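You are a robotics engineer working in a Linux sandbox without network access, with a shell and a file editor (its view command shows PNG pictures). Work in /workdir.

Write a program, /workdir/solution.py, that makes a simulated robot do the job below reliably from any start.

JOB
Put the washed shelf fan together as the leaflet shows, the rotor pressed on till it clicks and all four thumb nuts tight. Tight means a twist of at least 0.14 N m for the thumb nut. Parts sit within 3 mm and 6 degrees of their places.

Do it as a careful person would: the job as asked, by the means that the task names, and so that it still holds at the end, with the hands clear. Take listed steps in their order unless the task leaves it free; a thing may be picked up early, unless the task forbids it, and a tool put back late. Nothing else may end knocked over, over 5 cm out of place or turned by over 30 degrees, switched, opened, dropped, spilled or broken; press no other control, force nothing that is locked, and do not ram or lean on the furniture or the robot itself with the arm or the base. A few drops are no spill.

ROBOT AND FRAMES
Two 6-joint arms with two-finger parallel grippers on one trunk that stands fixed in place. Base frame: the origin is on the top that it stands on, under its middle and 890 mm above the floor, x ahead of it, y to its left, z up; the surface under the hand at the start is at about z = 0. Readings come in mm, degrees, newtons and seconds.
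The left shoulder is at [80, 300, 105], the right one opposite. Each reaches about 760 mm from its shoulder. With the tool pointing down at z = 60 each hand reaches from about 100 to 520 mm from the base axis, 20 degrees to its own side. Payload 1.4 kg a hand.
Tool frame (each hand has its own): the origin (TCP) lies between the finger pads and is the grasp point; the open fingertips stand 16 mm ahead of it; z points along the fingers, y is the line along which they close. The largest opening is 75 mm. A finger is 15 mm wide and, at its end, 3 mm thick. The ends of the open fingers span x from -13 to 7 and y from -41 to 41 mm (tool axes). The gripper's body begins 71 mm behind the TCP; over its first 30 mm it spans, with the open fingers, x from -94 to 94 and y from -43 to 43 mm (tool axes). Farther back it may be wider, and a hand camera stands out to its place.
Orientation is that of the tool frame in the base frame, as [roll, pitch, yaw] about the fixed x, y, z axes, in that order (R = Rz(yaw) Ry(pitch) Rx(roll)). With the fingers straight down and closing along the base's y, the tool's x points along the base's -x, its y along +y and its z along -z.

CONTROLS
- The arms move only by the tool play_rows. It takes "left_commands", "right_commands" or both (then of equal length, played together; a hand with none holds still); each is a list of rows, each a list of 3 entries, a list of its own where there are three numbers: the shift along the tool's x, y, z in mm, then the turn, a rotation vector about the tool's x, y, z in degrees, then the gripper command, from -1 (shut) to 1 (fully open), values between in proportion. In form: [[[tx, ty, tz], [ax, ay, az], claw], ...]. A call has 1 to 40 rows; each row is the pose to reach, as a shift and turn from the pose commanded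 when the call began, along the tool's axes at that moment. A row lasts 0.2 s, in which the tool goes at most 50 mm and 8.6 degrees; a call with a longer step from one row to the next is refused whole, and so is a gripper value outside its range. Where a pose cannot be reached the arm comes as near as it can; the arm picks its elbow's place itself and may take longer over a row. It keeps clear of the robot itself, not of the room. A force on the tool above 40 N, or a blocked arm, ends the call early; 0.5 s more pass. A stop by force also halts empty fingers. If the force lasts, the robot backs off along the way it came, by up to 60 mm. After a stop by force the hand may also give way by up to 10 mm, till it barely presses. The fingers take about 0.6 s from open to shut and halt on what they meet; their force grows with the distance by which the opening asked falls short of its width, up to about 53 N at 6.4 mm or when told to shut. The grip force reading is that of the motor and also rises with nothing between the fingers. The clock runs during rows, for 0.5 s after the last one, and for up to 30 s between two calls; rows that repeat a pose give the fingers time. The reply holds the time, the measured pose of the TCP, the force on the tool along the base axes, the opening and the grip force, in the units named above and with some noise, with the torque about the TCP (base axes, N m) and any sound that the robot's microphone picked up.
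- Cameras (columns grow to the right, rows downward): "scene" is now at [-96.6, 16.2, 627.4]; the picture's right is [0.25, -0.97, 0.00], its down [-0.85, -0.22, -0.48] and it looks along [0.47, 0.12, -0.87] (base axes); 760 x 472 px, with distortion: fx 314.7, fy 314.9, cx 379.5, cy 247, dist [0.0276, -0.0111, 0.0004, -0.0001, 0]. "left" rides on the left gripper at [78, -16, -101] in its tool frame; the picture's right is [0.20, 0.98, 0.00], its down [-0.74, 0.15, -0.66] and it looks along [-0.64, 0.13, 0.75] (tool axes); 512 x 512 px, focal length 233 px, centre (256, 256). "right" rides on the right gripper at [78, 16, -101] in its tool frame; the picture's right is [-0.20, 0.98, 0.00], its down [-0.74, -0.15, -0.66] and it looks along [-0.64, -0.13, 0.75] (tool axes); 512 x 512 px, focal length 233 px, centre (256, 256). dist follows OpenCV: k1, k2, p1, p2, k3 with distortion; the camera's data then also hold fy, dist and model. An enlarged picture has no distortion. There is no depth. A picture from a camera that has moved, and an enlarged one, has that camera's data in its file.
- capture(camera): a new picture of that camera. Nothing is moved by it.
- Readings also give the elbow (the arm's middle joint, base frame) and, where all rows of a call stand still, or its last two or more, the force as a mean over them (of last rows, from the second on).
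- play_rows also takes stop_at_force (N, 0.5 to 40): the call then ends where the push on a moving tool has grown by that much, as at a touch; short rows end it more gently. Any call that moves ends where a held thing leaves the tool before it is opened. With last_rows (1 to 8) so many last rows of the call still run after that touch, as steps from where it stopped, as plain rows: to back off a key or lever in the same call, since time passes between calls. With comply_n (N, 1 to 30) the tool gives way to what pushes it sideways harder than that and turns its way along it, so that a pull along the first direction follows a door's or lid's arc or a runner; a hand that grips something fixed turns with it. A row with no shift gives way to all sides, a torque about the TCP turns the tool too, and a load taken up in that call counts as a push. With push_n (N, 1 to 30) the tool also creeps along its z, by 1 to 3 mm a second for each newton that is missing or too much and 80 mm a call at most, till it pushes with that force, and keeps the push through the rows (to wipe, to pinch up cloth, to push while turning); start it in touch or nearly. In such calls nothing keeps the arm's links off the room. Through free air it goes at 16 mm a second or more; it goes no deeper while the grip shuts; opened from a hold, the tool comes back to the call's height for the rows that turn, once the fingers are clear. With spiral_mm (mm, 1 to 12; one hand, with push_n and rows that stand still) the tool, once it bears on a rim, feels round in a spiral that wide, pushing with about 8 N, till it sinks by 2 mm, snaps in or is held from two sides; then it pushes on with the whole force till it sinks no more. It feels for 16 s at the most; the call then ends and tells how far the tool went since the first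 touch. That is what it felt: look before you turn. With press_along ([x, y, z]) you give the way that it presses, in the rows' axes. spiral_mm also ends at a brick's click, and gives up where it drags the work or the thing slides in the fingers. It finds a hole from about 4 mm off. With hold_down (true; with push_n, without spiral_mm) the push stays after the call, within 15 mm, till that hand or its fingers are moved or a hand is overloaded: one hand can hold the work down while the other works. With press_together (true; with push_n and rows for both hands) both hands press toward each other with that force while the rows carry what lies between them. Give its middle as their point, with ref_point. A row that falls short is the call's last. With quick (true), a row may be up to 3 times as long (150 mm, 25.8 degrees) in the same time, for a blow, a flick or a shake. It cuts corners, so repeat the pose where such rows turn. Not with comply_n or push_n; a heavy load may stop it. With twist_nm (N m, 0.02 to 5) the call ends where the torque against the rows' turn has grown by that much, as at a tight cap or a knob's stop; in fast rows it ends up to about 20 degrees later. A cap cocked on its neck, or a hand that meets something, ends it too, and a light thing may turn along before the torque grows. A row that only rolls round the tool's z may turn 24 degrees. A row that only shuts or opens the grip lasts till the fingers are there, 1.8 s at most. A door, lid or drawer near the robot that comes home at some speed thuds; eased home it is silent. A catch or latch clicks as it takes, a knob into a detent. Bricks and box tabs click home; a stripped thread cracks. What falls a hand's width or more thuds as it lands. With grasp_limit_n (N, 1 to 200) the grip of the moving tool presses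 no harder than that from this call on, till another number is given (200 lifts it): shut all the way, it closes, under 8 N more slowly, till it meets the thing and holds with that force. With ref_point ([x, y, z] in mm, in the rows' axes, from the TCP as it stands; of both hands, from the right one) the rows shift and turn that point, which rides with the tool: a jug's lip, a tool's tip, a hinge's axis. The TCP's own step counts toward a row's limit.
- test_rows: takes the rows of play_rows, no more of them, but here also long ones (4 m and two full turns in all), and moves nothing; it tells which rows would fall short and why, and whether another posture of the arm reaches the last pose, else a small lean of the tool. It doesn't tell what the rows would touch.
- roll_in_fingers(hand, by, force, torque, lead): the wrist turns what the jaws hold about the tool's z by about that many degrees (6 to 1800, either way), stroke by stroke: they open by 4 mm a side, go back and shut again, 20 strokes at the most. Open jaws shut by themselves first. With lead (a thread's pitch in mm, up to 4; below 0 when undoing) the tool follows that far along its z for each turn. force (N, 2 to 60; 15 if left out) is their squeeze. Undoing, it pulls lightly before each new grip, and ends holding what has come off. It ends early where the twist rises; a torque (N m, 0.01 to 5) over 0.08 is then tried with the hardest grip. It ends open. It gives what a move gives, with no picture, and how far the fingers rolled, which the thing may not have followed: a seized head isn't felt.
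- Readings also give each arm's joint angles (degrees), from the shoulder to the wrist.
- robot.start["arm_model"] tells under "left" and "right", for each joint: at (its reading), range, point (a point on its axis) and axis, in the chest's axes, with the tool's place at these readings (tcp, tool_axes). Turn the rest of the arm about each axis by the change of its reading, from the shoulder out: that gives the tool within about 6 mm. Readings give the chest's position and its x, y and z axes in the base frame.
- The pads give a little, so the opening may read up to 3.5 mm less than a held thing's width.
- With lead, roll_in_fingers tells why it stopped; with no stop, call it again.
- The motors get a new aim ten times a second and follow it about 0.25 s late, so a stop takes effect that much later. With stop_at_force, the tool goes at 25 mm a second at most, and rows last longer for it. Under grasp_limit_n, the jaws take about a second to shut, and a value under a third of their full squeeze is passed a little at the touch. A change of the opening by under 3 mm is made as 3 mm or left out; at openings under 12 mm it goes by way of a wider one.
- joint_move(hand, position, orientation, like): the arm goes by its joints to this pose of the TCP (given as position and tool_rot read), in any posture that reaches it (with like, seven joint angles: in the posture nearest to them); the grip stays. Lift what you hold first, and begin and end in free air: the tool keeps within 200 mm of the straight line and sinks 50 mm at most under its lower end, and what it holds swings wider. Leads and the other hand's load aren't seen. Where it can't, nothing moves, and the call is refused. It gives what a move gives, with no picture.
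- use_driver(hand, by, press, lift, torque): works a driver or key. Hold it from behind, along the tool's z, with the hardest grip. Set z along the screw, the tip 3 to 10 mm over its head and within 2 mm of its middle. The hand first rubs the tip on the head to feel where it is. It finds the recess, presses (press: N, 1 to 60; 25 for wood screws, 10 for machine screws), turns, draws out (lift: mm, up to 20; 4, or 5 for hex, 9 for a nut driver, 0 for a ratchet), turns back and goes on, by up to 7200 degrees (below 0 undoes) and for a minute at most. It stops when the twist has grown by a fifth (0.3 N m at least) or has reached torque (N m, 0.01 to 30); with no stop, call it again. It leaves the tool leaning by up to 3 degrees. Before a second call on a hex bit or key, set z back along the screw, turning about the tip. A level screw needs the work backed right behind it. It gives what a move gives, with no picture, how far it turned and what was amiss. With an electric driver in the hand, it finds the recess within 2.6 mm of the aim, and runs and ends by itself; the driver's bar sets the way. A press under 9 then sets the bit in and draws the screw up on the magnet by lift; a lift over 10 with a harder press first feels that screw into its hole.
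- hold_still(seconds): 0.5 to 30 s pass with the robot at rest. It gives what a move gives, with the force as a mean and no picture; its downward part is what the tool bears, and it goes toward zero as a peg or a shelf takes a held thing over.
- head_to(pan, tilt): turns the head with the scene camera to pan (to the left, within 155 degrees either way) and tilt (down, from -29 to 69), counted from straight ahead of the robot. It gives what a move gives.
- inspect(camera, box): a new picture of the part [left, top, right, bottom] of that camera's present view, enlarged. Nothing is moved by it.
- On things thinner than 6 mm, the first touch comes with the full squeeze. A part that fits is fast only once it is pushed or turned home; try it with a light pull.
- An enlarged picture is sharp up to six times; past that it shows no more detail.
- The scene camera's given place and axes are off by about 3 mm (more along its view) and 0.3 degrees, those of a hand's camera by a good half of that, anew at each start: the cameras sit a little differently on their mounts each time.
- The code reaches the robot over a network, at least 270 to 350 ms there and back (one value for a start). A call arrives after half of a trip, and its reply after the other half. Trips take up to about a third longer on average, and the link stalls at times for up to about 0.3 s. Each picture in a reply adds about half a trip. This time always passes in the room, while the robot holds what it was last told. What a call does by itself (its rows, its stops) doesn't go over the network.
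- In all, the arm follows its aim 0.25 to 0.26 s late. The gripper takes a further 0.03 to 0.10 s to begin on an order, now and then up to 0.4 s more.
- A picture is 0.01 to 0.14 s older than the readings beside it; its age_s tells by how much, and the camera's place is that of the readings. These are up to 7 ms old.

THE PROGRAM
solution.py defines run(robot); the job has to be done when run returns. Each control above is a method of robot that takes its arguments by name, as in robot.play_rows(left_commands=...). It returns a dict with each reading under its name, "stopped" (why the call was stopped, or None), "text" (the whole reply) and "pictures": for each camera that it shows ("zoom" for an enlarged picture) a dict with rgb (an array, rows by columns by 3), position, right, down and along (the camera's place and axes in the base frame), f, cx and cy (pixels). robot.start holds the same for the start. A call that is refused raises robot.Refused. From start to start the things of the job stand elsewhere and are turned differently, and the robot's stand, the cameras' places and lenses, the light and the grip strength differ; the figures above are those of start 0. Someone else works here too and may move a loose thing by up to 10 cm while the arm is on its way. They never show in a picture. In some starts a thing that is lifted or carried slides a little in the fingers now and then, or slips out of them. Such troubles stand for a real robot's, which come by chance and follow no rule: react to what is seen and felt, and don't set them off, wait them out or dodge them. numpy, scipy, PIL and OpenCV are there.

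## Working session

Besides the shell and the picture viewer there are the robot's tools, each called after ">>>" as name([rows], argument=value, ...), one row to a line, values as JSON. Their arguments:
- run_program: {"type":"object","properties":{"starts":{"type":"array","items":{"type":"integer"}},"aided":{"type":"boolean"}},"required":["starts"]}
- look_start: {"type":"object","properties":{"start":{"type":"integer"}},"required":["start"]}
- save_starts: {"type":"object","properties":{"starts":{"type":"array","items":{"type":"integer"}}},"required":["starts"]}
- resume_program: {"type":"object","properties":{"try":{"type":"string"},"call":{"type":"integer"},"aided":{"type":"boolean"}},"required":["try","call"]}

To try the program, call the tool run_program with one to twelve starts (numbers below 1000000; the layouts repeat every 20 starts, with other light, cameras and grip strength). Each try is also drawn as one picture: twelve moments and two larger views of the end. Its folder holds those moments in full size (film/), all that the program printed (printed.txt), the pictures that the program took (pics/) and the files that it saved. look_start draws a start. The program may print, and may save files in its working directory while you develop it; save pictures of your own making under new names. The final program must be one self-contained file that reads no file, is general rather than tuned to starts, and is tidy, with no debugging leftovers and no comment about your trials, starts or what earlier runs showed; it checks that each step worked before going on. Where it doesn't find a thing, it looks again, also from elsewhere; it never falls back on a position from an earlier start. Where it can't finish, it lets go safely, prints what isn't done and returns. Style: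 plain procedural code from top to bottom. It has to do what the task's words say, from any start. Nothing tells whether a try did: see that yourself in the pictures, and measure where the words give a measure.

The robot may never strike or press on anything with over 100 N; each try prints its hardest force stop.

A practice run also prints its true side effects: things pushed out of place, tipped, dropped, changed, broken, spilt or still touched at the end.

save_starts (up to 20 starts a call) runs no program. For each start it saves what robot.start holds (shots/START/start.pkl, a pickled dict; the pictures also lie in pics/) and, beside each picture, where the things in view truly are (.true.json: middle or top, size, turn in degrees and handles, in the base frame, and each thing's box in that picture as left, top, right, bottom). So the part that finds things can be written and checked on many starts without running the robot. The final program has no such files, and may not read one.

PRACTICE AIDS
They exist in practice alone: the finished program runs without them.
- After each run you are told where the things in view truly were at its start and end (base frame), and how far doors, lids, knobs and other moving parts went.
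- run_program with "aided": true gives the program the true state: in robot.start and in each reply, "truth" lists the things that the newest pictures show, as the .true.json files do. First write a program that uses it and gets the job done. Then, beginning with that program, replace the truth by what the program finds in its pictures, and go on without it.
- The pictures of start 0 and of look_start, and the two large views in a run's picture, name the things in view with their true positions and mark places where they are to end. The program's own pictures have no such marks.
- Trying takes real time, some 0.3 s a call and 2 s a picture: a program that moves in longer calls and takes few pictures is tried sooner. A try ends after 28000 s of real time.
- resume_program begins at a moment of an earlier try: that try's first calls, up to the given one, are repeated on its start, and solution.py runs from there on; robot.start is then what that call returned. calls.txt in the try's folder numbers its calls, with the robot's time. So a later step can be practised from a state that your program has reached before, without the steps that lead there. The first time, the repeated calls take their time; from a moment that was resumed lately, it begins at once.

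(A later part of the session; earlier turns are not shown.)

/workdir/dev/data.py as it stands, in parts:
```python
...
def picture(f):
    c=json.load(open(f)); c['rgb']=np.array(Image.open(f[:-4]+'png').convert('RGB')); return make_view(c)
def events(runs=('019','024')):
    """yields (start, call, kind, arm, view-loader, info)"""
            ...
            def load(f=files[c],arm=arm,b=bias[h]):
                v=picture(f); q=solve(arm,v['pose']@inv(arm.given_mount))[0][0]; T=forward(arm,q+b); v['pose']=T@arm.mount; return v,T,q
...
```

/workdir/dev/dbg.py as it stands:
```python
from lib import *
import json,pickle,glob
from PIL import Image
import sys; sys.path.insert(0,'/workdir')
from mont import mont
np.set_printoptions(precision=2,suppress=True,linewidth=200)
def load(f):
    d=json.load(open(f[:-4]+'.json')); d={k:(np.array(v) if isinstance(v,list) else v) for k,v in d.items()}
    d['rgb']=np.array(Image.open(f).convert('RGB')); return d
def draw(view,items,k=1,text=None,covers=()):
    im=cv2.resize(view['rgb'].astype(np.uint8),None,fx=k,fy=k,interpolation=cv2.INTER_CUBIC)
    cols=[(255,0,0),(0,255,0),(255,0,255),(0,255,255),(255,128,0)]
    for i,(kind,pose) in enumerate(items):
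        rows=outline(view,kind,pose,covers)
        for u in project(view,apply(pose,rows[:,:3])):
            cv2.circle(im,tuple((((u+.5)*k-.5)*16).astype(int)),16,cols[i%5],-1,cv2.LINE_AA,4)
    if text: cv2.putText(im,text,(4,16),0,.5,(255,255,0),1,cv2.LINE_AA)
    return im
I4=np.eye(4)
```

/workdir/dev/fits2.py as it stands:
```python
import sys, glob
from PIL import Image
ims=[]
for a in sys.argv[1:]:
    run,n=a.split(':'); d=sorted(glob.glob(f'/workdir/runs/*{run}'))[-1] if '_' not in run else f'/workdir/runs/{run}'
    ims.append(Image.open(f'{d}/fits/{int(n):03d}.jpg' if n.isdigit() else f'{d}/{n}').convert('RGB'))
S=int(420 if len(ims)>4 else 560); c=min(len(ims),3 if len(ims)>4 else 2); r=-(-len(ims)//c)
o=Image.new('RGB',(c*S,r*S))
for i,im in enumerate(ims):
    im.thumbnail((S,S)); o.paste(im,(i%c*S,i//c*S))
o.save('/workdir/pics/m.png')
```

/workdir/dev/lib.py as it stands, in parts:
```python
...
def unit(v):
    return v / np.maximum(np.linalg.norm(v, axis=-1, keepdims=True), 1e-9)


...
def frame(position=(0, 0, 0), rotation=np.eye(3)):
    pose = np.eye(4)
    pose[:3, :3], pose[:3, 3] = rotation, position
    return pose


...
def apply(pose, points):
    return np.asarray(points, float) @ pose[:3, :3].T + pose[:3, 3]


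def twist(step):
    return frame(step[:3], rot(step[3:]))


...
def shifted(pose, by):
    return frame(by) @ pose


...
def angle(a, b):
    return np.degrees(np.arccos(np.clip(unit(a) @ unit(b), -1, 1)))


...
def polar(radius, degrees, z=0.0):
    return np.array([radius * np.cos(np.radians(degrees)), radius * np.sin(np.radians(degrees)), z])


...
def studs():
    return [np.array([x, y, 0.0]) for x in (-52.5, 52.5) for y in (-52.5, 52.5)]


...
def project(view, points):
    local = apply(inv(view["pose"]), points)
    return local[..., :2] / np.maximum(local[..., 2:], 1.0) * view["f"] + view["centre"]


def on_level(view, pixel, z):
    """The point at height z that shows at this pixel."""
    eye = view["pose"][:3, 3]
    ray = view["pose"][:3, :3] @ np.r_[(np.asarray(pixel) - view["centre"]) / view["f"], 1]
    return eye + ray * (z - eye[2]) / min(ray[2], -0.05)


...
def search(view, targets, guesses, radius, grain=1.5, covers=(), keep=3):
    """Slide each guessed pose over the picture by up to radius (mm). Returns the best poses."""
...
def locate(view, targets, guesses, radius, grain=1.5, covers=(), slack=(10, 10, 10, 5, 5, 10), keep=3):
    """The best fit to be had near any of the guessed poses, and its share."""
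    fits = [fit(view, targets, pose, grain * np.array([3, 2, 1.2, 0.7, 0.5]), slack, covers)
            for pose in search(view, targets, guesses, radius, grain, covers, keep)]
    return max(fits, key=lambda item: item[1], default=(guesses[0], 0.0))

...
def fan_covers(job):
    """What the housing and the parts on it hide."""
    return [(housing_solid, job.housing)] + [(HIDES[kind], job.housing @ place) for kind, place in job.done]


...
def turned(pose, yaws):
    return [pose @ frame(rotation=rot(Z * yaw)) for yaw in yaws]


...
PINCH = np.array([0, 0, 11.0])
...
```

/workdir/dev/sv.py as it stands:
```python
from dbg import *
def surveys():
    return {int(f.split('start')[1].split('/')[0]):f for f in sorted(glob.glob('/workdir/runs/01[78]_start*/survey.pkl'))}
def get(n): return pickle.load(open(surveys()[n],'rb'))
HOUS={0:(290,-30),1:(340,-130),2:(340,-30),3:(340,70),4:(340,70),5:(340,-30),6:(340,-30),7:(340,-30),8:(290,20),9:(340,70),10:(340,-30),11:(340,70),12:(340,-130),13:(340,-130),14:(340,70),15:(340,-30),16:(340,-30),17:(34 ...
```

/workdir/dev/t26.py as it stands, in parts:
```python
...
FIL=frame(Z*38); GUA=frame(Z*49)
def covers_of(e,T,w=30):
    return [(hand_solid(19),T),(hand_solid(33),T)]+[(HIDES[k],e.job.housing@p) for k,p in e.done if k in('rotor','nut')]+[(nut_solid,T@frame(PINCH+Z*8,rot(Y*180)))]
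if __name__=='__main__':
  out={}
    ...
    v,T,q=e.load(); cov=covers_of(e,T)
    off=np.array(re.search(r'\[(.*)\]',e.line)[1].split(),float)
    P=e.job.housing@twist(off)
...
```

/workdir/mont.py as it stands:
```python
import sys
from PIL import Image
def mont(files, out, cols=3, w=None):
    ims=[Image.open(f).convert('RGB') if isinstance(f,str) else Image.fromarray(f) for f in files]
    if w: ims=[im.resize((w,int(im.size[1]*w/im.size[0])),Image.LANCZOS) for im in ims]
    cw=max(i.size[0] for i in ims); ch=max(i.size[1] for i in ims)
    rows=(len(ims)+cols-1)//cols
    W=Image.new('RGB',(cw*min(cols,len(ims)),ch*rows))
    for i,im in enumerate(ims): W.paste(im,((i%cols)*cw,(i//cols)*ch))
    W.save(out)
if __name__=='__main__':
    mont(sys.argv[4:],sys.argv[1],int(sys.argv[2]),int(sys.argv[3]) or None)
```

```bash
cd /workdir/dev; cat > t27.py <<'E'
from t26 import *
from multiprocessing import Pool
cv2.setNumThreads(1)
FINE=[('housing',HERE),('filter',FIL),('guard',GUA)]
COARSE=[('housing',HERE),('filter',FIL),('knob',GUA),('nest',HERE)]
def old(v,G,cov,radius):
    P,s=locate(v,FINE+[('nest',HERE)],[G],radius,covers=cov,slack=(10,10,10,3,3,3))
    return fit(v,FINE,P,(1.5,1,.7),(1.5,1.5,1,.4,.4,1),cov)
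def make(grain,depths,keep,reaches,yaws=(0,)):
    def new(v,G,cov,radius):
        ray=unit(G[:3,3]-v['pose'][:3,3])
        guesses=[shifted(p,ray*d) for d in depths for p in turned(G,yaws)]
        c=[fit(v,COARSE,p,reaches,(10,10,10,3,3,3),cov) for p in search(v,COARSE,guesses,radius,grain,cov,keep)]
        P,s=max(c,key=lambda i:i[1])
        return fit(v,FINE,P,(1.5,1,.7),(1.5,1.5,1,.4,.4,1),cov)
    return new
M=dict(old=old,a=make(1.5,(0,),3,(4.5,3,1.8,1)),b=make(2.5,(0,),3,(7,4.5,3,1.8,1)),c=make(2,(-9,0,9),4,(6,4,2.5,1.5,1)),d=make(2.5,(-12,0,12),4,(8,6,4,2.5,1.5,1)))
EE=[e for e in E if e.share>.52][::5]
def one(i):
    e=EE[i]; v,T,q=e.load(); cov=covers_of(e,T); rng=np.random.default_rng(i)
    off=np.array(re.search(r'\[(.*)\]',e.line)[1].split(),float)
    P,s=fit(v,FINE,e.job.housing@twist(off),(1.5,1,.7),(1.5,1.5,1,.4,.4,1),cov)
    tips=np.array(studs())+Z*64; out=[]
    for sp,sr,rad in ((6,1,20),(10,2,35)):
        G=P@twist(np.clip(rng.normal(size=6),-2,2)*np.repeat([sp,sr],3))
        for m in M.values():
            t0=time.time(); Q,sq=m(v,G,cov,rad); out.append((np.linalg.norm(apply(Q,tips)-apply(P,tips),axis=1).mean(),sq,time.time()-t0))
    return out
if __name__=='__main__':
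    R=np.array(Pool(2).map(one,range(len(EE))))
    for k,name in enumerate(list(M)*2):
        ok=R[:,k,0]<1.5
        print(name,'ok %d/%d'%(ok.sum(),len(ok)),'med err %.2f'%np.median(R[:,k,0]),'t %.1f'%R[:,k,2].mean(),'min good share %.2f'%R[ok,k,1].min(),'bad',[(round(a,1),round(b,2)) for a,b,_ in R[~ok,k].tolist()][:12])
E
time python t27.py
```

```text
251
old ok 33/44 med err 0.23 t 0.5 min good share 0.53 bad [(2.3, 0.49), (2.4, 0.54), (14.3, 0.33), (4.9, 0.44), (1.8, 0.7), (1.6, 0.62), (2.0, 0.53), (7.0, 0.35), (8.5, 0.36), (10.6, 0.36), (10.9, 0.39)]
a ok 32/44 med err 0.46 t 0.4 min good share 0.56 bad [(2.3, 0.49), (3.4, 0.53), (13.9, 0.33), (5.4, 0.5), (1.7, 0.68), (1.6, 0.62), (12.2, 0.34), (5.5, 0.38), (3.1, 0.49), (5.7, 0.28), (7.8, 0.35), (3.7, 0.47)]
b ok 38/44 med err 0.50 t 0.3 min good share 0.44 bad [(2.3, 0.49), (2.4, 0.55), (1.5, 0.67), (1.6, 0.62), (3.3, 0.51), (2.8, 0.54)]
c ok 39/44 med err 0.50 t 0.7 min good share 0.44 bad [(2.3, 0.49), (2.4, 0.56), (1.7, 0.68), (1.6, 0.62), (3.3, 0.5)]
d ok 38/44 med err 0.45 t 0.8 min good share 0.43 bad [(2.3, 0.49), (2.4, 0.56), (1.7, 0.68), (1.7, 0.66), (1.5, 0.61), (3.3, 0.51)]
old ok 17/44 med err 6.09 t 0.6 min good share 0.50 bad [(12.8, 0.35), (14.6, 0.32), (22.3, 0.26), (4.7, 0.43), (6.3, 0.44), (5.8, 0.49), (6.6, 0.49), (9.3, 0.39), (3.8, 0.58), (13.0, 0.34), (15.1, 0.38), (15.4, 0.4)]
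a ok 12/44 med err 7.13 t 0.4 min good share 0.46 bad [(14.0, 0.32), (13.9, 0.29), (29.0, 0.3), (4.7, 0.42), (8.6, 0.41), (7.4, 0.44), (6.9, 0.48), (1.6, 0.65), (4.7, 0.32), (3.5, 0.61), (10.8, 0.4), (16.9, 0.38)]
b ok 22/44 med err 1.53 t 0.3 min good share 0.45 bad [(14.0, 0.32), (6.1, 0.36), (2.1, 0.63), (7.5, 0.44), (1.7, 0.65), (1.6, 0.63), (14.1, 0.3), (14.3, 0.39), (3.4, 0.48), (8.2, 0.42), (4.4, 0.4), (22.4, 0.28)]
c ok 30/44 med err 0.58 t 0.8 min good share 0.45 bad [(5.7, 0.38), (7.4, 0.26), (2.3, 0.6), (1.7, 0.66), (1.6, 0.63), (13.8, 0.28), (3.5, 0.49), (11.9, 0.34), (3.2, 0.5), (1.6, 0.52), (22.1, 0.4), (1.8, 0.53)]
d ok 33/44 med err 0.58 t 0.8 min good share 0.44 bad [(3.0, 0.45), (2.5, 0.55), (1.7, 0.64), (1.6, 0.62), (7.3, 0.41), (3.5, 0.48), (3.2, 0.49), (1.6, 0.53), (17.1, 0.46), (1.8, 0.53), (3.5, 0.47)]
real	2m17.061s
user	4m8.017s
sys	0m1.540s
```

```bash
cd /workdir/dev; cat > t27.py <<'E'
from t26 import *
from multiprocessing import Pool
cv2.setNumThreads(1)
FINE=[('housing',HERE),('filter',FIL),('guard',GUA)]
COARSE=[('housing',HERE),('filter',FIL),('knob',GUA),('nest',HERE)]
def make(grain,depths,keep,reaches,fine,sl,yaws=(0,),both=1):
    def new(v,G,cov,radius):
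        ray=unit(G[:3,3]-v['pose'][:3,3])
        guesses=[shifted(p,ray*d) for d in depths for p in turned(G,yaws)]
        c=[fit(v,COARSE,p,reaches,(20,20,20,4,4,4),cov) for p in search(v,COARSE,guesses,radius,grain,cov,keep)]
        c.sort(key=lambda i:-i[1])
        return max([fit(v,FINE,P,fine,sl,cov) for P,s in c[:both]],key=lambda i:i[1])
    return new
M=dict(
 a=make(2.5,(-12,0,12),4,(8,6,4,2.5,1.5),(3,2,1.5,1,.7),(5,5,5,1,1,2)),
 b=make(2.5,(-12,0,12),4,(10,8,6,4,3,2.5),(3,2,1.5,1,.7),(5,5,5,1,1,2),both=2),
 c=make(3,(-12,0,12),4,(12,9,6,4,3),(4,3,2,1.5,1,.7),(5,5,5,1,1,2),both=4),
 d=make(3,(-10,0,10),4,(12,9,6,4,3),(4,3,2,1.5,1,.7),(5,5,5,1,1,2),yaws=(-2,2),both=2))
EE=[e for e in E if e.share>.52][::5]
def one(i):
    e=EE[i]; v,T,q=e.load(); cov=covers_of(e,T); rng=np.random.default_rng(i)
    off=np.array(re.search(r'\[(.*)\]',e.line)[1].split(),float)
    res=[fit(v,FINE,e.job.housing@twist(off),(1.5,1,.7),(1.5,1.5,1,.4,.4,1),cov)+(0,)]; P=res[0][0]
    tips=np.array(studs())+Z*64; out=[]
    for sp,sr,rad in ((6,1,22),(10,2,40)):
        G=P@twist(np.clip(rng.normal(size=6),-2,2)*np.repeat([sp,sr],3))
        for m in M.values():
            t0=time.time(); Q,sq=m(v,G,cov,rad); res.append((Q,sq,time.time()-t0))
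    B,sb,_=max(res,key=lambda r:r[1])
    return [(np.linalg.norm(apply(Q,tips)-apply(B,tips),axis=1).mean(),s,t,sb) for Q,s,t in res]
if __name__=='__main__':
    R=np.array(Pool(2).map(one,range(len(EE))))
    for k,name in enumerate(['run']+list(M)*2):
        ok=R[:,k,0]<1.2
        print(name,'ok %d/%d'%(ok.sum(),len(ok)),'med err %.2f'%np.median(R[:,k,0]),'t %.1f'%R[:,k,2].mean(),'min good share %.2f'%R[ok,k,1].min(),'bad',[(int(j),round(R[j,k,0].item(),1),round(R[j,k,1].item(),2),round(R[j,k,3].item(),2)) for j in np.flatnonzero(~ok)][:10])
E
time python t27.py
```

```text
251
run ok 43/44 med err 0.13 t 0.0 min good share 0.50 bad [(11, 1.9, 0.6, 0.71)]
a ok 44/44 med err 0.08 t 0.8 min good share 0.50 bad []
b ok 44/44 med err 0.08 t 1.1 min good share 0.50 bad []
c ok 44/44 med err 0.06 t 1.2 min good share 0.50 bad []
d ok 44/44 med err 0.07 t 1.2 min good share 0.51 bad []
a ok 41/44 med err 0.07 t 0.8 min good share 0.50 bad [(15, 3.7, 0.44, 0.59), (32, 16.5, 0.45, 0.66), (37, 6.0, 0.42, 0.72)]
b ok 43/44 med err 0.06 t 1.1 min good share 0.51 bad [(37, 3.8, 0.46, 0.72)]
c ok 44/44 med err 0.06 t 1.3 min good share 0.51 bad []
d ok 44/44 med err 0.06 t 1.2 min good share 0.50 bad []
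real	3m29.923s
user	6m26.807s
sys	0m0.352s
```

```bash
cd /workdir/runs; grep -l "held thing\|isn't properly" 0{19,24}_start*/log.txt; grep -h "held thing left\|isn't properly\|thud" 0{19,24}_start*/log.txt | cut -c1-220 | sort | uniq -c | sort -rn | head -30; grep -n "MISHAP\|PLAN\|DONE" 024_start61/log.txt | head -20; ls 024_start61/pics | grep png | sed -n 30,75p | tr '\n' ' '
```

```text
019_start40/log.txt
019_start51/log.txt
024_start61/log.txt
      1  531 1142.4 MISHAP nut the nut isn't properly in the fingers
      1  347  808.9 MISHAP nut stopped in row 5 (left hand): the held thing left the tool; the commanded pose is now the measured one
      1  347  808.9    [play_rows] stopped in row 5 (left hand): the held thing left the tool; the commanded pose is now the measured one []
      1  340  794.4 MISHAP nut stopped in row 8 (left hand): the held thing left the tool; the commanded pose is now the measured one
      1  340  794.4    [play_rows] stopped in row 8 (left hand): the held thing left the tool; the commanded pose is now the measured one []
      1  332  778.0 MISHAP nut stopped in row 6 (left hand): the held thing left the tool; the commanded pose is now the measured one
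      1  332  778.0    [play_rows] stopped in row 6 (left hand): the held thing left the tool; the commanded pose is now the measured one []
      1  325  763.7 MISHAP nut stopped in row 7 (left hand): the held thing left the tool; the commanded pose is now the measured one
      1  325  763.7    [play_rows] stopped in row 7 (left hand): the held thing left the tool; the commanded pose is now the measured one []
      1  318  748.1 MISHAP nut stopped in row 8 (left hand): the held thing left the tool; the commanded pose is now the measured one
      1  318  748.1    [play_rows] stopped in row 8 (left hand): the held thing left the tool; the commanded pose is now the measured one []
      1  310  731.8 MISHAP nut stopped in row 18 (left hand): the held thing left the tool; the commanded pose is now the measured one
      1  310  731.8    [play_rows] stopped in row 18 (left hand): the held thing left the tool; the commanded pose is now the measured one []
      1   98  180.1 MISHAP guard stopped in row 13 (right hand): the held thing left the tool; the commanded pose is now the measured one
      1   98  180.1    [play_rows] stopped in row 13 (right hand): the held thing left the tool; the commanded pose is now the measured one []
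32:  14    9.3 PLAN rotor left 3.2 [327.3 132.2   7.7] direct
69:  55  103.5 DONE rotor
71:  55  103.5 PLAN filter right 1.3 [ 221.8 -384.1    9.7] direct
97:  84  155.7 DONE filter
99:  84  155.7 PLAN guard right 0.1 [ 424.7 -311.4    9.3] direct
113:  98  180.1 MISHAP guard stopped in row 13 (right hand): the held thing left the tool; the commanded pose is now the measured one
165: 138  238.0 MISHAP guard the guard lies where no hand can take it
228: 186  322.8 PLAN guard right 5.9 [ 382.7 -209.1   12.1] direct
234: 193  342.4 MISHAP guard the guard isn't where it was
297: 240  418.3 MISHAP guard the guard lies where no hand can take it
355: 286  498.7 MISHAP guard the guard lies where no hand can take it
407: 323  561.4 MISHAP guard the guard lies where no hand can take it
083_zoom.png 087_zoom.png 090_zoom.png 104_zoom.png 105_zoom.png 108_zoom.png 110_zoom.png 112_zoom.png 115_zoom.png 117_zoom.png 120_zoom.png 127_zoom.png 131_scene.png 132_zoom.png 133_zoom.png 134_zoom.png 135_zoom.png 136_zoom.png 137_zoom.png 138_zoom.png 140_zoom.png 141_zoom.png 142_zoom.png 143_zoom.png 144_zoom.png 146_scene.png 147_zoom.png 148_zoom.png 149_zoom.png 150_zoom.png 152_scene.png 153_zoom.png 154_zoom.png 156_zoom.png 157_zoom.png 158_zoom.png 159_zoom.png 162_zoom.png 163_zoom.png 164_zoom.png 165_zoom.png 171_zoom.png 175_scene.png 176_zoom.png 177_zoom.png 178_zoom.png 
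```

```bash
cd /workdir; sed -n 99,166p runs/024_start61/log.txt | cut -c1-170; python dev/fits2.py start61:pics/127_zoom.png start61:pics/132_zoom.png start61:pics/133_zoom.png start61:pics/134_zoom.png
```

```text
  84  155.7 PLAN guard right 0.1 [ 424.7 -311.4    9.3] direct
  86  159.9       fit 43 fil+hou+nes 0.79 [ 0.4  0.1  0.1 -0.1 -0.1 -0.1]
  86  159.9    anchor right [ 0.5  0.1 -0.  -0.1 -0.2 -0.1] bias [ 0.5 -0.7  0.9 -0.9  1.1 -1.4]
  88  162.3       fit 44 fil+hou+nes 0.79 [-0.2 -0.2 -0.3 -0.1  0.1 -0.1]
  88  162.3    anchor right [-0.1 -0.2 -0.3 -0.   0.  -0.1] bias [ 0.5 -0.7  0.8 -0.8  1.  -1.5]
  90  166.7       fit 45 gua 0.78 [ 1.1  1.4  3.9 -0.6  0.   0.4]
  91  169.2       settle [0.6 0.1 0.5] [ 0.1 -0.  -0.2]
  92  169.2       fit 46 gua 0.79 [-0.4  0.   0.4  0.1  0.1 -0.1]
  93  171.4       settle [ 0.7 -0.5  0.1] [-0.1 -0.2 -0.1]
  94  171.4       fit 47 gua 0.76 [-0.5  0.1 -0.5  0.2  0.2 -0.1]
  94  171.4    grasp error [-0.4  0.1 -0.3 -0.1 -0.4  0. ]
  97  175.7       fit 48 gua 0.81 [ 0.2  0.1  0.5 -0.1  0.   0.1]
  97  175.7    held 29.8 [-0.6  0.1 -0.8  0.2 -0.1 -0. ]
  98  180.1    [play_rows] stopped in row 13 (right hand): the held thing left the tool; the commanded pose is now the measured one []
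  98  180.1 MISHAP guard stopped in row 13 (right hand): the held thing left the tool; the commanded pose is now the measured one
 103  186.9       fit 49 fil+gua+hou+nes 0.44 [-1.6 -0.1  0.3  0.1  0.6 -0.1]
 108  193.1       fit 50 gua 0.09 [ 26.1  -9.1  -0.7  -0.5  -1.4 -24.3]
 108  193.1       fit 51 gua 0.10 [ 21.2   1.3  -0.1  -0.3   0.1 -23.2]
 108  193.1       guard shares [0.09, 0.1]
 109  193.1       fit 52 gua 0.03 [ 12.2 -23.    1.8  -0.4   0.6   3.3]
 109  193.1       fit 53 gua 0.04 [ 26.3 -10.1  -0.   -0.9  -0.8 -15.3]
 109  193.1       guard shares [0.03, 0.04]
 110  193.1       fit 54 gua 0.14 [ 13.9 -18.6  -0.1  -1.4  -1.   -9.8]
 110  193.1       fit 55 gua 0.12 [ 11.  -15.5   3.8  -0.6  -0.5 -10.6]
 110  193.1       guard shares [0.14, 0.12]
 110  193.1    survey [('nut', array([464., -38.,  12.]), 1), ('nut', array([198., -79.,  12.]), 0), ('nut', array([492.,  82.,  12.]), 0), ('nut', array([173.,   7.,  10
 112  193.1       fit 56 gua 0.03 [-16.8   6.2  -2.3  -0.7   1.2   1.8]
 112  193.1       guard shares [0.03]
 113  193.1       fit 57 gua 0.03 [28.8 -1.4 -0.   0.  -0.6 12.2]
 113  193.1       fit 58 gua 0.05 [-8.3 -6.5 -2.1  0.6 -0.4 10.5]
 113  193.1       guard shares [0.03, 0.05]
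 114  193.1       fit 59 gua 0.44 [  1.2  24.1  -0.2   1.2   2.  -32.2]
 114  193.1       guard shares [0.44]
 114  193.1    survey [('nut', array([464., -38.,  12.]), 1), ('nut', array([198., -79.,  12.]), 0), ('nut', array([492.,  82.,  12.]), 0), ('nut', array([173.,   7.,  10
 116  193.1       fit 60 gua 0.10 [ -6.6   0.6  -0.    0.6   0.1 -22.1]
 116  193.1       guard shares [0.1]
 117  193.1       fit 61 gua 0.08 [ 0.2 20.3  0.2 -0.2  0.3  1.4]
 117  193.1       fit 62 gua 0.06 [ 3.9 24.3  3.3  0.3 -0.1  0.8]
 117  193.1       guard shares [0.08, 0.06]
 118  193.1       fit 63 gua 0.11 [  1.6 -30.1   0.1  -0.2  -1.2   1.9]
 118  193.1       guard shares [0.11]
 118  193.1    survey [('nut', array([464., -38.,  12.]), 1), ('nut', array([198., -79.,  12.]), 0), ('nut', array([492.,  82.,  12.]), 0), ('nut', array([173.,   7.,  10
 122  215.0       fit 64 gua 0.39 [  0.4  21.   -0.    1.5   1.3 -38.7]
 122  215.0       guard shares [0.39]
 123  215.0       fit 65 gua 0.26 [ 2.3  5.9 -0.1  0.3 -0.8  7.1]
 123  215.0       guard shares [0.26]
 124  215.0       fit 66 gua 0.26 [19.7  1.1 -0.   0.4 -0.6 13.1]
 124  215.0       guard shares [0.26]
 124  215.0    survey [('nut', array([464., -38.,  12.]), 1), ('nut', array([198., -79.,  12.]), 0), ('nut', array([492.,  82.,  12.]), 0), ('nut', array([173.,   7.,  10
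 128  222.7       fit 67 gua 0.33 [ 1.4 -0.1 -0.2  1.1  2.  12.2]
 128  222.7       guard shares [0.33]
 128  222.7    survey [('nut', array([464., -38.,  12.]), 1), ('nut', array([198., -79.,  12.]), 0), ('nut', array([492.,  82.,  12.]), 0), ('nut', array([173.,   7.,  10
 131  231.1       fit 68 gua 0.29 [ -7.9  19.2  -0.2   0.6  -0.8 -42.4]
 131  231.1       guard shares [0.29]
 132  231.1       fit 69 gua 0.19 [-6.7 17.7 -0.1  0.6  0.2 -5.4]
 132  231.1       guard shares [0.19]
 133  231.1       fit 70 gua 0.00 [  0.   0.   0.   0.   0. -44.]
 133  231.1       guard shares [0.0]
 133  231.1    survey [('nut', array([464., -38.,  12.]), 1), ('nut', array([198., -79.,  12.]), 0), ('nut', array([492.,  82.,  12.]), 0), ('nut', array([173.,   7.,  10
 136  238.0       fit 71 gua 0.18 [-20.3 -71.1  -0.4  -1.1   0.1  -9.7]
 136  238.0       guard shares [0.18]
 137  238.0       fit 72 gua 0.26 [  6.7 -27.   -0.   -1.3   0.8   9.9]
 137  238.0       guard shares [0.26]
 138  238.0       fit 73 gua 0.59 [  9.2  26.8  -0.1   0.2   0.6 -44.3]
 138  238.0       guard shares [0.59]
 138  238.0    survey [('nut', array([464., -38.,  12.]), 1), ('nut', array([198., -79.,  12.]), 0), ('nut', array([492.,  82.,  12.]), 0), ('nut', array([173.,   7.,  10
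 138  238.0 MISHAP guard the guard lies where no hand can take it
 143  255.8       fit 74 fil+gua+hou+nes 0.44 [-0.3 -0.6 -0.1  0.7  0.2 -0.1]
```

View /workdir/pics/m.png

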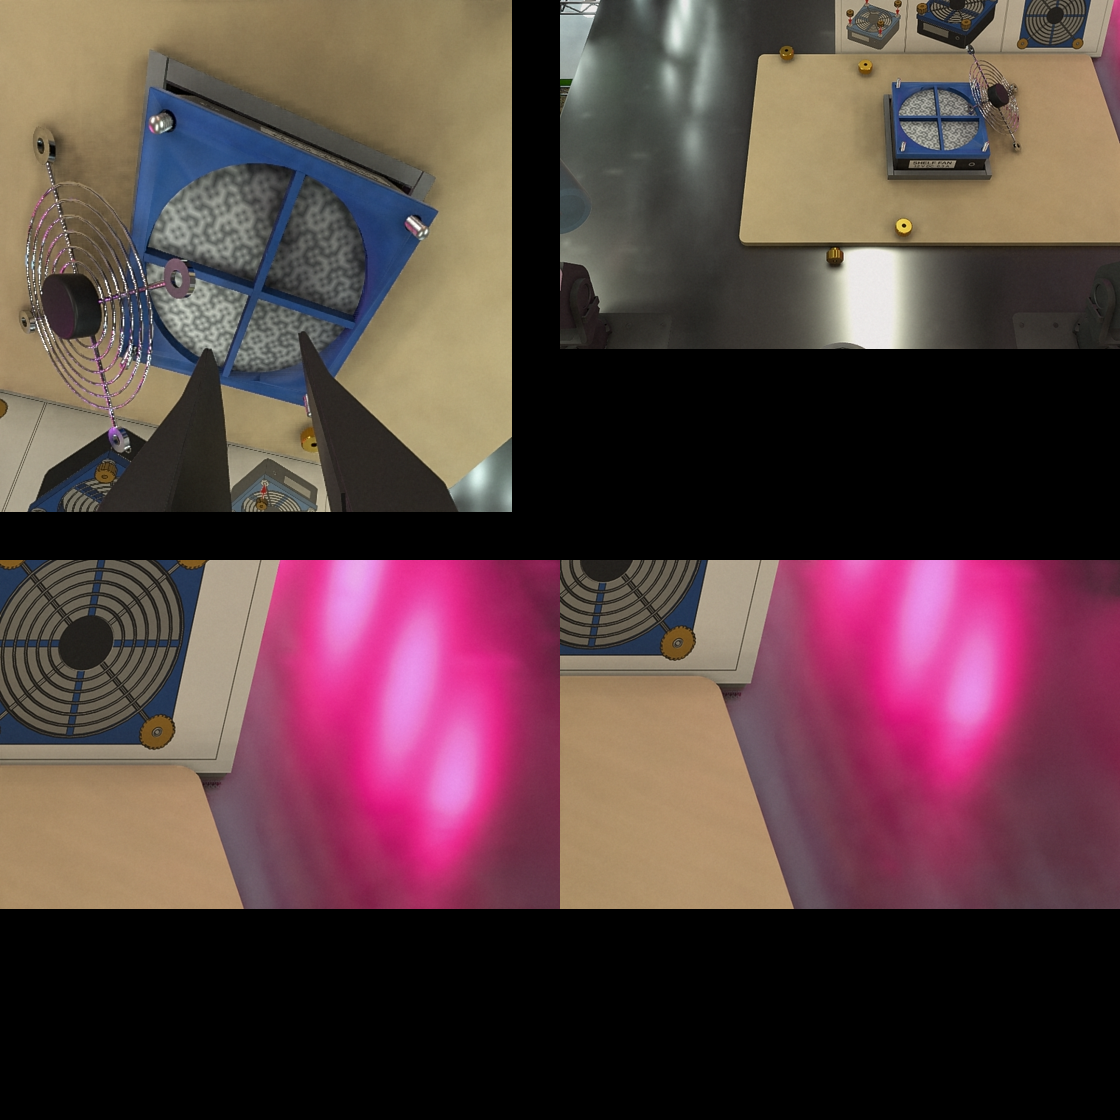

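```bash
cd /workdir/dev; cat > t28.py <<'E'
from t26 import *
d='/workdir/runs/024_start61'
job=pickle.load(open(d+'/ck_2.pkl','rb'))
calls=[int(l.split()[0]) for l in open(d+'/calls.txt') if 'inspect' in l]
files=dict(zip(calls,sorted(glob.glob(d+'/pics/*zoom.json'))))
def leaning(job,kind):
    yaws=YAWS[kind][::len(YAWS[kind])//5]
    return [job.housing @ frame(polar(away, azimuth, z), rot(polar(tilt, azimuth + 90)) @ rot(Z * yaw))
            for away, z, tilt in ((110, 20, 20), (95, 35, 38), (85, 45, 55), (20, 60, 10)) for azimuth in range(0, 360, 30) for yaw in yaws]
ims=[]
for c in (107,111,115,114,122,128):
    v=picture(files[c]); t0=time.time(); cov=fan_covers(job)
    G=leaning(job,'guard')
    for tg in ('guard','knob'):
        cand=search(v,[(tg,HERE)],G,45,2.5,cov,8); t1=time.time()
        fits=[fit(v,[('guard',HERE)],fit(v,[('knob',HERE)],p,(10,8,6,4,3),(20,20,20,15,15,15),cov)[0],(4,3,2,1.5,1,.7),(8,8,8,5,5,5),cov) for p in cand]
        P,s=max(fits,key=lambda i:i[1])
        print(c,tg,v['pose'][:3,3],'px/mm %.1f'%(v['f']/np.linalg.norm(v['pose'][:3,3]-P[:3,3])),np.array([f[1] for f in fits]),P[:3,3],round(angle(P[:3,2],Z)),'%.1f %.1f'%(t1-t0,time.time()-t1)); t0=time.time()
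    px=project(v,P[:3,3]).astype(int); im=draw(v,[('guard',P)],text=f'{c} {s:.2f}',covers=cov); ims.append(cv2.resize(im,(500,int(500*im.shape[0]/im.shape[1])))[:330])
H=max(i.shape[0] for i in ims); ims=[np.pad(i,((0,H-i.shape[0]),(0,0),(0,0))) for i in ims]
Image.fromarray(np.vstack([np.hstack(ims[:3]),np.hstack(ims[3:])])).save('/workdir/pics/m.png')
E
python t28.py
```

```text
251
107 guard [-91.1   0.  630.9] px/mm 0.9 [0.41 0.59 0.6  0.37 0.34 0.35 0.33 0.59] [ 456.36 -108.38   55.32] 48 2.4 0.8
107 knob [-91.1   0.  630.9] px/mm 0.9 [0.66 0.59 0.45 0.34 0.34 0.5  0.58 0.61] [ 383.37 -213.2    46.05] 39 0.6 0.8
111 guard [-91.1   0.  630.9] px/mm 0.9 [0.61 0.42 0.6  0.65 0.62 0.6  0.39 0.64] [ 456.83 -172.74   55.28] 48 2.5 0.8
111 knob [-91.1   0.  630.9] px/mm 0.9 [0.65 0.62 0.42 0.58 0.33 0.51 0.33 0.52] [ 385.45 -213.98   43.45] 39 0.6 0.8
115 guard [-91.1   0.  630.9] px/mm 0.9 [0.59 0.56 0.64 0.44 0.34 0.61 0.61 0.6 ] [ 456.64 -134.45   55.04] 48 1.3 0.6
115 knob [-91.1   0.  630.9] px/mm 0.9 [0.17 0.13 0.17 0.15 0.13 0.13 0.47 0.39] [ 391.01 -129.98   45.74] 39 0.4 0.7
114 guard [-91.1   0.  630.9] px/mm 2.6 [0.57 0.5  0.59 0.26 0.44 0.6  0.31 0.59] [ 454.82 -177.1    56.8 ] 48 1.8 0.8
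114 knob [-91.1   0.  630.9] px/mm 2.7 [0.45 0.4  0.37 0.33 0.35 0.32 0.33 0.42] [ 383.47 -213.59   45.81] 37 0.4 0.9
122 guard [-97.6  29.1 630.9] px/mm 2.5 [0.31 0.27 0.35 0.27 0.35 0.28 0.25 0.25] [ 386.85 -124.97   51.38] 59 1.8 0.8
122 knob [-97.6  29.1 630.9] px/mm 2.4 [0.51 0.45 0.37 0.37 0.33 0.29 0.26 0.36] [ 379.34 -208.61   51.97] 45 0.4 0.9
128 guard [-97.5 -29.1 630.9] px/mm 3.1 [0.29 0.37 0.3  0.32 0.27 0.32 0.34 0.32] [358.39 -74.98  54.95] 58 1.4 0.6
128 knob [-97.5 -29.1 630.9] px/mm 3.0 [0.49 0.41 0.36 0.31 0.49 0.3  0.31 0.2 ] [ 376.53 -209.86   53.2 ] 50 0.4 0.9
```

```bash
cd /workdir/dev; cat t11.py; cat t22.py; ls ../shots | tr '\n' ' '; ls ../shots/1 ../shots/1/pics; ls ../runs | tr '\n' ' '; du -sh ../runs
```

```text
from sv import *
import time,lib,sys
for n in (list(map(int,sys.argv[1:])) or surveys()):
    s=get(n); v=make_view(s['wide']); h=HOUS[n%20]
    job=SimpleNamespace(housing=None,loose=[],done=[])
    def close_up(points):
        c=points.mean(0); best=min(s['zooms'],key=lambda z:np.linalg.norm(c-z[1]['centre'])+50*((z[0]=='nut')!=(np.ptp(points[:,0])<80)))
        if np.linalg.norm((c-best[1]['centre'])[:2])<25: return make_view(best[2])
        print('      no zoom at',c); return v
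    print(n); t0=time.time()
    find_housing(job,v,close_up)
    print('  housing',untwist(job.housing)-np.r_[h,12,0,0,0])
    find_leaflet(job,v); print('  leaflet',job.leaflet_y)
    for k in ('filter','rotor','guard'): find_part(job,v,close_up,k)
    find_nuts(job,v,close_up)
    off=job.housing[:3,3]-np.r_[h,12]
    for p in job.loose:
        c=apply(p.pose,Z*HEIGHT[p.kind]/2); t=min([t for t in s['truth'] if p.kind in t['name']],key=lambda t:np.linalg.norm(c-t['centre']))
        tilt=angle(p.pose[:3,2],Z)
        print('  ',p.kind,c-t['centre']-off,round(tilt),t['tilt'],'<<<<<<' if abs(tilt-t['tilt'])>6 or np.linalg.norm(c-t['centre']-off)>6 else '')
    print('  missing',[k for k in ('filter','rotor','guard','nut') if missing(job,k)],round(time.time()-t0,1))
from dbg import *
import lib,time,sys,copy
st=pickle.load(open('/workdir/shots/0/start.pkl','rb'))
LAY=pickle.load(open('layouts.pkl','rb'))
def lean_of(T): 
    return round(angle(T[:3,2],-Z))
worst=[99,'']
def fake_follow(arm,path,free=True,opening=None,**k):
    path=np.array(path); P=kinematics(arm,path)[0]
    pts=load_points(arm); W=pts@P[:,:3,:3].transpose(0,2,1)+P[:,None,:3,3]
    room=room_around(JOB,W,SKIP[0]).min(1)
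    mid=room[3:-3].min() if len(room)>6 else 99
    if mid<12 or joint_room(arm,path).min()<-0.5: print('      path room',mid.round(1),'at',room[3:-3].argmin()+3,len(room),'joint',joint_room(arm,path).min().round(1),arm.hand,'pt',W.reshape(-1,3)[room_around(JOB,W[3:-3],SKIP[0]).argmin()+3*len(pts)],path[room[3:-3].argmin()+3])
    arm.q=path[-1]
lib.follow=fake_follow
SKIP=[None]
def simulate(job):
    global JOB; JOB=job
    job.arms=[make_arm(SimpleNamespace(start=st),h) for h in('left','right')]
    for a in job.arms: park(a)
    for kind,spot in [(k,np.zeros(3)) for k in('rotor','filter','guard')]+[('nut',studs()[k]) for k in (0,3,1,2)]:
        line=''
        for _ in range(7):
            t0=time.time()
            try: p=plan_move(job,kind,spot)
            except Mishap as e: print('   !!!!',kind,e,[(x.pose[:3,3],x.pose[:3,2]) for x in job.loose if x.kind==kind]); return False
            a=p.arm; SKIP[0]=p.part; a.width=OPENING[kind]
            travel(job,a,shifted(p.part.pose@p.grasp,Z*40)); 
            line+=f' {a.hand[0]}{p.cost:.1f}({p.part.pose[0,3]:.0f},{p.part.pose[1,3]:.0f}|{angle(p.part.pose[:3,2],Z):.0f})l{lean_of(p.part.pose@p.grasp)}'
            a.q=within_reach(a,shifted(p.part.pose@p.grasp,Z*25),None); forget(job,p.part); p.part.in_hand=inv(p.grasp); a.held=p.part; a.width=GRIP_WIDTH[kind]
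            if p.stand is None:
                travel(job,a,above_gate(job,p.seat,GATES[kind][0],18)@p.grasp); a.held=None; break
            travel(job,a,shifted(p.stand,Z*14)); a.held=None
            part=p.part; part.pose=p.stand@part.in_hand
            if kind=='nut':
                tilt=90*round(angle(part.pose[:3,2],Z)/90); m=apply(part.pose,NUT_MIDDLE); m[2]=12+{0:8,90:10.4,180:7}[tilt]
                part.pose=nut_pose(m,heading(part.pose[:3,2])*(tilt==90),tilt)
            job.loose.append(part); line+=f'>l{lean_of(p.stand)} [{time.time()-t0:.0f}s]'
        else: print('   !!!! loop'); return False
        a,poses=plan_work(job,kind,spot)
        print('  ',kind,line,'| work',a.hand[0],lean_of(poses[0]),len(poses))
        job.done.append((kind,frame(spot+Z*SEAT[kind])))
    return True
if __name__=='__main__':
  for n in (list(map(int,sys.argv[1:])) or range(20)):
    print(n); simulate(copy.deepcopy(LAY[n]))
0 1 10 11 12 13 14 15 16 17 18 19 2 3 4 5 6 7 8 9 ../shots/1:
pics
start.pkl

../shots/1/pics:
000_left.json
000_left.png
000_left.true.json
000_right.json
000_right.png
000_right.true.json
000_scene.json
000_scene.png
000_scene.true.json
002_start0 003_start0 004_start0 005_start2 006_start0 007_start0 008_start0 009_start0 010_start0 010_start3 011_start0 012_start0 013_start0 014_start0 015_start0 016_start0 017_start20 017_start21 017_start22 017_start23 017_start24 017_start25 017_start26 017_start27 017_start28 017_start29 017_start30 017_start31 018_start32 018_start33 018_start34 018_start35 018_start36 018_start37 018_start38 018_start39 019_start40 019_start41 019_start42 019_start43 019_start46 019_start51 020_start42 021_start42 022_start42 023_start42 024_start60 024_start61 024_start62 024_start63 024_start64 024_start65 024_start66 024_start67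 024_start68 024_start69 024_start70 024_start71 2.3G	../runs
```

```bash
cd /workdir/dev; cat sv.py; cat t17.py | head -40; df -h /workdir | tail -1; sed -n 1,32p ../runs/024_start60/log.txt | cut -c1-200; sed -n 1,8p ../runs/024_start67/log.txt
```

```text
from dbg import *
def surveys():
    return {int(f.split('start')[1].split('/')[0]):f for f in sorted(glob.glob('/workdir/runs/01[78]_start*/survey.pkl'))}
def get(n): return pickle.load(open(surveys()[n],'rb'))
HOUS={0:(290,-30),1:(340,-130),2:(340,-30),3:(340,70),4:(340,70),5:(340,-30),6:(340,-30),7:(340,-30),8:(290,20),9:(340,70),10:(340,-30),11:(340,70),12:(340,-130),13:(340,-130),14:(340,70),15:(340,-30),16:(340,-30),17:(340,-30),18:(340,-130),19:(340,-30)}
from sv import *
ims=[]
for n in (33,35,36,37,27,31):
    s=get(n); v=make_view(s['wide'])
    red, green, blue = np.moveaxis(cv2.GaussianBlur(v["rgb"], (0, 0), 0.7), -1, 0)
    m=(green-blue)/(red+25)
    im=np.hstack([s['wide']['rgb'][:420,60:700],cv2.applyColorMap((m.clip(0,.8)/.8*255).astype(np.uint8),cv2.COLORMAP_JET)[:420,60:700,::-1]])
    ims.append(im)
    print(n,np.median(m[200:300,200:300]),[round(float(m[int(u[1])-14:int(u[1])+14,int(u[0])-14:int(u[0])+14].max()),2) for u in [project(v,np.array(t['centre'])) for t in s['truth'] if 'nut' in t['name']]])
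mont(ims[:4],'/tmp/n.png',1,1100)
/dev/vda        252G  3.9G   78G   5% /
   0    0.0       fit 1 fin 1.00 [-0.8  0.6  2.2  0.  -0.  -0. ]
   0    0.0       fit 2 fin 0.92 [-0.  -1.2 -2.   0.  -0.  -0. ]
   6    8.7       fit 3 hou+nes 0.55 [ 3.7  2.  -0.   0.   0.  -0.2]
   7    8.7       fit 4 fil 0.86 [  0.8  -2.3  -4.    0.2   0.2 -40.8]
   7    8.7       filter shares [0.86]
   8    8.7       fit 5 rot 0.98 [ 3.   0.1 -3.4  0.1  0.1 -8.3]
   8    8.7       rotor shares [0.98]
   9    8.7       fit 6 gua 0.78 [  1.4  -0.3  -3.   -0.5  -0.9 -32.8]
   9    8.7       fit 7 gua 0.77 [  0.8   0.4  -1.2   4.9   9.6 -32.7]
   9    8.7       guard shares [0.78, 0.77]
  10    8.7       fit 8 nut 0.91 [ 0.6  0.2 -2.  -0.2  0.6  0. ]
  10    8.7       fit 9 nut 0.61 [-1.7  0.6  0.1  0.   0.5  0. ]
  10    8.7       fit 10 nut 0.66 [  0.5  -3.4  -1.1 -20.6  -2.2   0.4]
  10    8.7      nut shares [0.91, 0.61, 0.66]
  11    8.7       fit 11 nut 0.91 [ 0.7  0.2 -2.3  0.2  0.3  0. ]
  11    8.7       fit 12 nut 0.56 [-1.4  0.3  0.  -0.1  0.6  0. ]
  11    8.7       fit 13 nut 0.46 [  0.7  -3.4  -1.5 -20.2  -0.7   0.1]
  11    8.7      nut shares [0.91, 0.56, 0.46]
  12    8.7       fit 14 nut 0.91 [ 0.2 -0.  -1.7  0.2  0.5  0. ]
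  12    8.7       fit 15 nut 0.57 [-0.8  0.1 -0.8  0.   0.1  0. ]
  12    8.7       fit 16 nut 0.57 [ -1.2  -2.7   0.3 -20.2  -1.3   0.2]
  12    8.7      nut shares [0.91, 0.57, 0.57]
  12    8.7    survey [('filter', array([ 212., -208.,    8.]), 0), ('rotor', array([165., 162.,   9.]), 0), ('guard', array([142., -21.,   9.]), 1), ('nut', array([437., 217.,  12.]), 1), ('nut', arr
  13    8.7    survey [('filter', array([ 212., -208.,    8.]), 0), ('rotor', array([165., 162.,   9.]), 0), ('guard', array([142., -21.,   9.]), 1), ('nut', array([437., 217.,  12.]), 1), ('nut', arr
  14    8.7    survey [('filter', array([ 212., -208.,    8.]), 0), ('rotor', array([165., 162.,   9.]), 0), ('guard', array([142., -21.,   9.]), 1), ('nut', array([437., 217.,  12.]), 1), ('nut', arr
  18   26.0       fit 17 nut 0.91 [-2.6 -2.8  0.  -0.  -0.3 -0. ]
  18   26.0       fit 18 nut 0.57 [ 1.6 -2.8 -1.6 -0.2  0.4 -0. ]
  18   26.0       fit 19 nut 0.65 [  0.4  12.2  10.9 100.    0.2   0.2]
  18   26.0      nut shares [0.91, 0.57, 0.65]
  18   26.0    survey [('filter', array([ 212., -208.,    8.]), 0), ('rotor', array([165., 162.,   9.]), 0), ('guard', array([142., -21.,   9.]), 1), ('nut', array([437., 217.,  12.]), 1), ('nut', arr
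  18   26.0 PLAN rotor left 1.0 [165.  162.3   8.6] direct
  20   33.2       fit 20 hou+nes 0.86 [ -1.3 -21.7   5.7  -3.9  -0.8  -2.5]
   0    0.0       fit 1 fin 0.98 [ 2.9 -0.9 -2.9 -0.   0.   0. ]
   0    0.0       fit 2 fin 0.99 [ 1.8  0.1 -1.5  0.   0.   0. ]
   6    8.9       fit 3 hou+nes 0.45 [-2.8 -0.7  0.  -0.  -0.  -0.2]
   7    8.9       fit 4 hou+nes 0.23 [ 0.7 -1.5 -0.   0.  -0.  17.4]
   9    8.9       fit 5 hou+nes 0.46 [-2.8 -0.7  0.  -0.  -0.  -0.2]
  10    8.9       fit 6 hou+nes 0.24 [ 0.8  5.3  0.   0.  -0.  17.4]
  12    8.9       fit 7 hou+nes 0.46 [-2.8 -0.7  0.  -0.  -0.  -0.2]
  13    8.9       fit 8 hou+nes 0.15 [ -2.6 -12.5   0.    0.   -0.  -21.1]
```

```bash
cd /workdir/dev; cat > t29.py <<'E'
"""collect nut pictures (hand and scene) with the fitted middle"""
from data import *
from dbg import draw
out=[]
for d in sorted(glob.glob('/workdir/runs/019_start*')+glob.glob('/workdir/runs/024_start*')):
    cks=sorted(glob.glob(d+'/ck_*.pkl'))
    if not cks: continue
    job=pickle.load(open(cks[0],'rb')); st=d.split('start')[1]
    for e in events(runs=(d.split('/')[-1][:3],)):
        if e.start!=st or e.kind!='nut': continue
        v,T,q=e.load()
        tip=apply(T,PINCH); p=on_level(v,(256,256),0); eye=v['pose'][:3,3]; ray=p-eye
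        mid=eye+ray*((tip-eye)[:2]@ray[:2])/(ray[:2]@ray[:2])
        r=np.linalg.norm(mid-eye); rad=(13+20)*v['f']/r
        v['rgb']=v['rgb'].astype(np.uint8)
        out.append(dict(start=st,n=e.n,view=v,T=T,mid=mid,covers=None,housing=e.job.housing,done=e.done))
print(len(out)); pickle.dump(out,open('/workdir/dev/nuts.pkl','wb'))
import collections; print(collections.Counter(o['start'] for o in out))
E
python t29.py; ls -la nuts.pkl; for s in 024_start63 024_start66 024_start62 024_start71; do echo $s; grep "nut shares" ../runs/$s/log.txt | sed 's/.*shares//' | tr -d ' ' | tr '\n' ' ' | cut -c1-1500; echo; done
```

```text
274
Counter({'63': 79, '66': 29, '40': 25, '41': 19, '42': 18, '62': 18, '71': 18, '64': 17, '69': 17, '65': 12, '68': 12, '51': 10})
-rw-r--r-- 1 agent agent 215654163 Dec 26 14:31 nuts.pkl
024_start63
[0.88,0.6,0.48] [0.86,0.55,0.52] [0.9,0.54,0.49] [0.91,0.59,0.53] [0.96,0.64,0.56] [0.98,0.75,0.6] [0.93,0.78,0.65] [0.99,0.71,0.57] [0.98,0.77,0.62] [0.97,0.66,0.58] [0.99,0.73,0.65] [0.98,0.77,0.68] [0.82,0.79,0.65] [1.0,0.71,0.14] [0.94,0.72,0.61] [0.79,0.76,0.59] [0.83,0.81,0.68] [1.0,0.71,0.2] [0.97,0.75,0.59] [0.8,0.79,0.63] [0.95,0.68,0.16] [0.91,0.73,0.61] [0.81,0.76,0.6] [0.83,0.82,0.67] [0.99,0.72,0.33] [0.86,0.72,0.62] [0.83,0.77,0.6] [0.94,0.68,0.19] [0.9,0.72,0.55] [0.81,0.75,0.64] [0.84,0.82,0.64] [1.0,0.68,0.54] [0.92,0.75,0.65] [0.8,0.79,0.63] [0.96,0.69,0.16] [0.94,0.71,0.56] [0.78,0.78,0.61] [0.88,0.73,0.19] [0.91,0.72,0.61] [0.81,0.76,0.61] [0.82,0.79,0.66] [0.93,0.65,0.52] [0.9,0.73,0.65] [0.81,0.77,0.6] [0.99,0.69,0.18] [0.92,0.72,0.6] [0.81,0.79,0.62] [1.0,0.63,0.14] [0.9,0.73,0.61] [0.8,0.77,0.64] [1.0,0.69,0.13] [0.93,0.73,0.62] [0.81,0.76,0.6] [0.86,0.82,0.69] [0.87,0.71,0.58] [0.9,0.73,0.57] [0.81,0.77,0.63] [0.8,0.79,0.67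] [0.92,0.62,0.52] [0.84,0.72,0.55] [0.82,0.78,0.62] [1.0,0.7,0.15] [0.9,0.72,0.61] [0.79,0.78,0.63] [1.0,0.72,0.15] [0.92,0.71,0.63] [0.82,0.8,0.58] [1.0,0.71,0.14] [0.9,0.73,0.59] [0.82,0.8,0.6] [0.95,0.64,0.17] [0.91,0.69,0.6] [0.82,0.76,0.58] [0.83,0.82,0.67] [1.0,0.69,0.17] [0.96,0.72,0.58] [0.82,0.75,0.63] [0.81,0.81,0.65] [0.94,0.65,0.48] [0.9,0.71,0.6] [0.81,0.76,0.62] [0.81,0.8,0.63] [1.0,0.72,0.61] 

024_start66
[0.95,0.57,0.41] [0.99,0.6,0.41] [0.99,0.6,0.41] [0.55,0.59,0.7] [0.98,0.59,0.41] [0.93,0.59,0.5] [0.94,0.61,0.55] [0.97,0.61,0.56] [0.93,0.6,0.65] [0.97,0.58,0.74] [0.97,0.58,0.45] [0.99,0.65,0.51] [0.97,0.62,0.62] [0.57,0.56,0.95] [0.52,0.57,0.78] [0.37,0.4,0.43] [0.55,0.54,0.71] [0.6,0.62,0.95] [0.55,0.6,0.84] [0.32,0.37,0.46] [0.51,0.56,0.73] [0.61,0.65,0.96] [0.58,0.58,0.81] [0.3,0.28,0.48] [0.53,0.58,0.72] [0.4,0.48,0.87] [0.43,0.54,0.9] [0.4,0.53,0.91] [0.45,0.5,0.49] [0.48,0.49,0.76] [0.34,0.44,0.59] [0.5,0.53,0.65] [0.29,0.0,0.0] [0.48,0.51,0.76] [0.41,0.49,0.6] [0.4,0.55,0.65] [0.37,0.0,0.65] [0.07,0.09,0.14] 

024_start62
[0.86,0.51,0.63] [0.95,0.59,0.4] [0.91,0.59,0.51] [0.64,0.87,0.59] [0.96,0.64,0.49] [0.93,0.72,0.58] [0.89,0.75,0.59] [0.98,0.62,0.54] [0.92,0.6,0.59] [0.96,0.58,0.7] [0.95,0.58,0.58] [0.92,0.62,0.67] [0.96,0.57,0.69] [0.77,0.92,0.44] [0.79,0.94,0.5] [0.78,0.87,0.53] [0.34,0.44,0.78] [0.44,0.53,0.76] [0.45,0.52,0.83] [0.96,0.62,0.53] [0.99,0.7,0.57] [0.95,0.68,0.69] 

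024_start71
[0.94,0.56,0.65] [0.92,0.53,0.44] [0.93,0.53,0.52] [0.67,0.85,0.39] [0.96,0.67,0.59] [0.99,0.7,0.61] [0.95,0.71,0.63] [0.98,0.61,0.53] [0.98,0.73,0.64] [0.92,0.74,0.65] [0.97,0.62,0.56] [0.94,0.74,0.62] [0.96,0.76,0.68] [0.84,0.97,0.59] [0.84,0.98,0.59] [0.88,0.95,0.63] [0.46,0.47,0.89] [0.42,0.55,0.86] [0.38,0.57,0.9] [0.93,0.64,0.59] [0.95,0.63,0.66] [0.98,0.61,0.7] 
```

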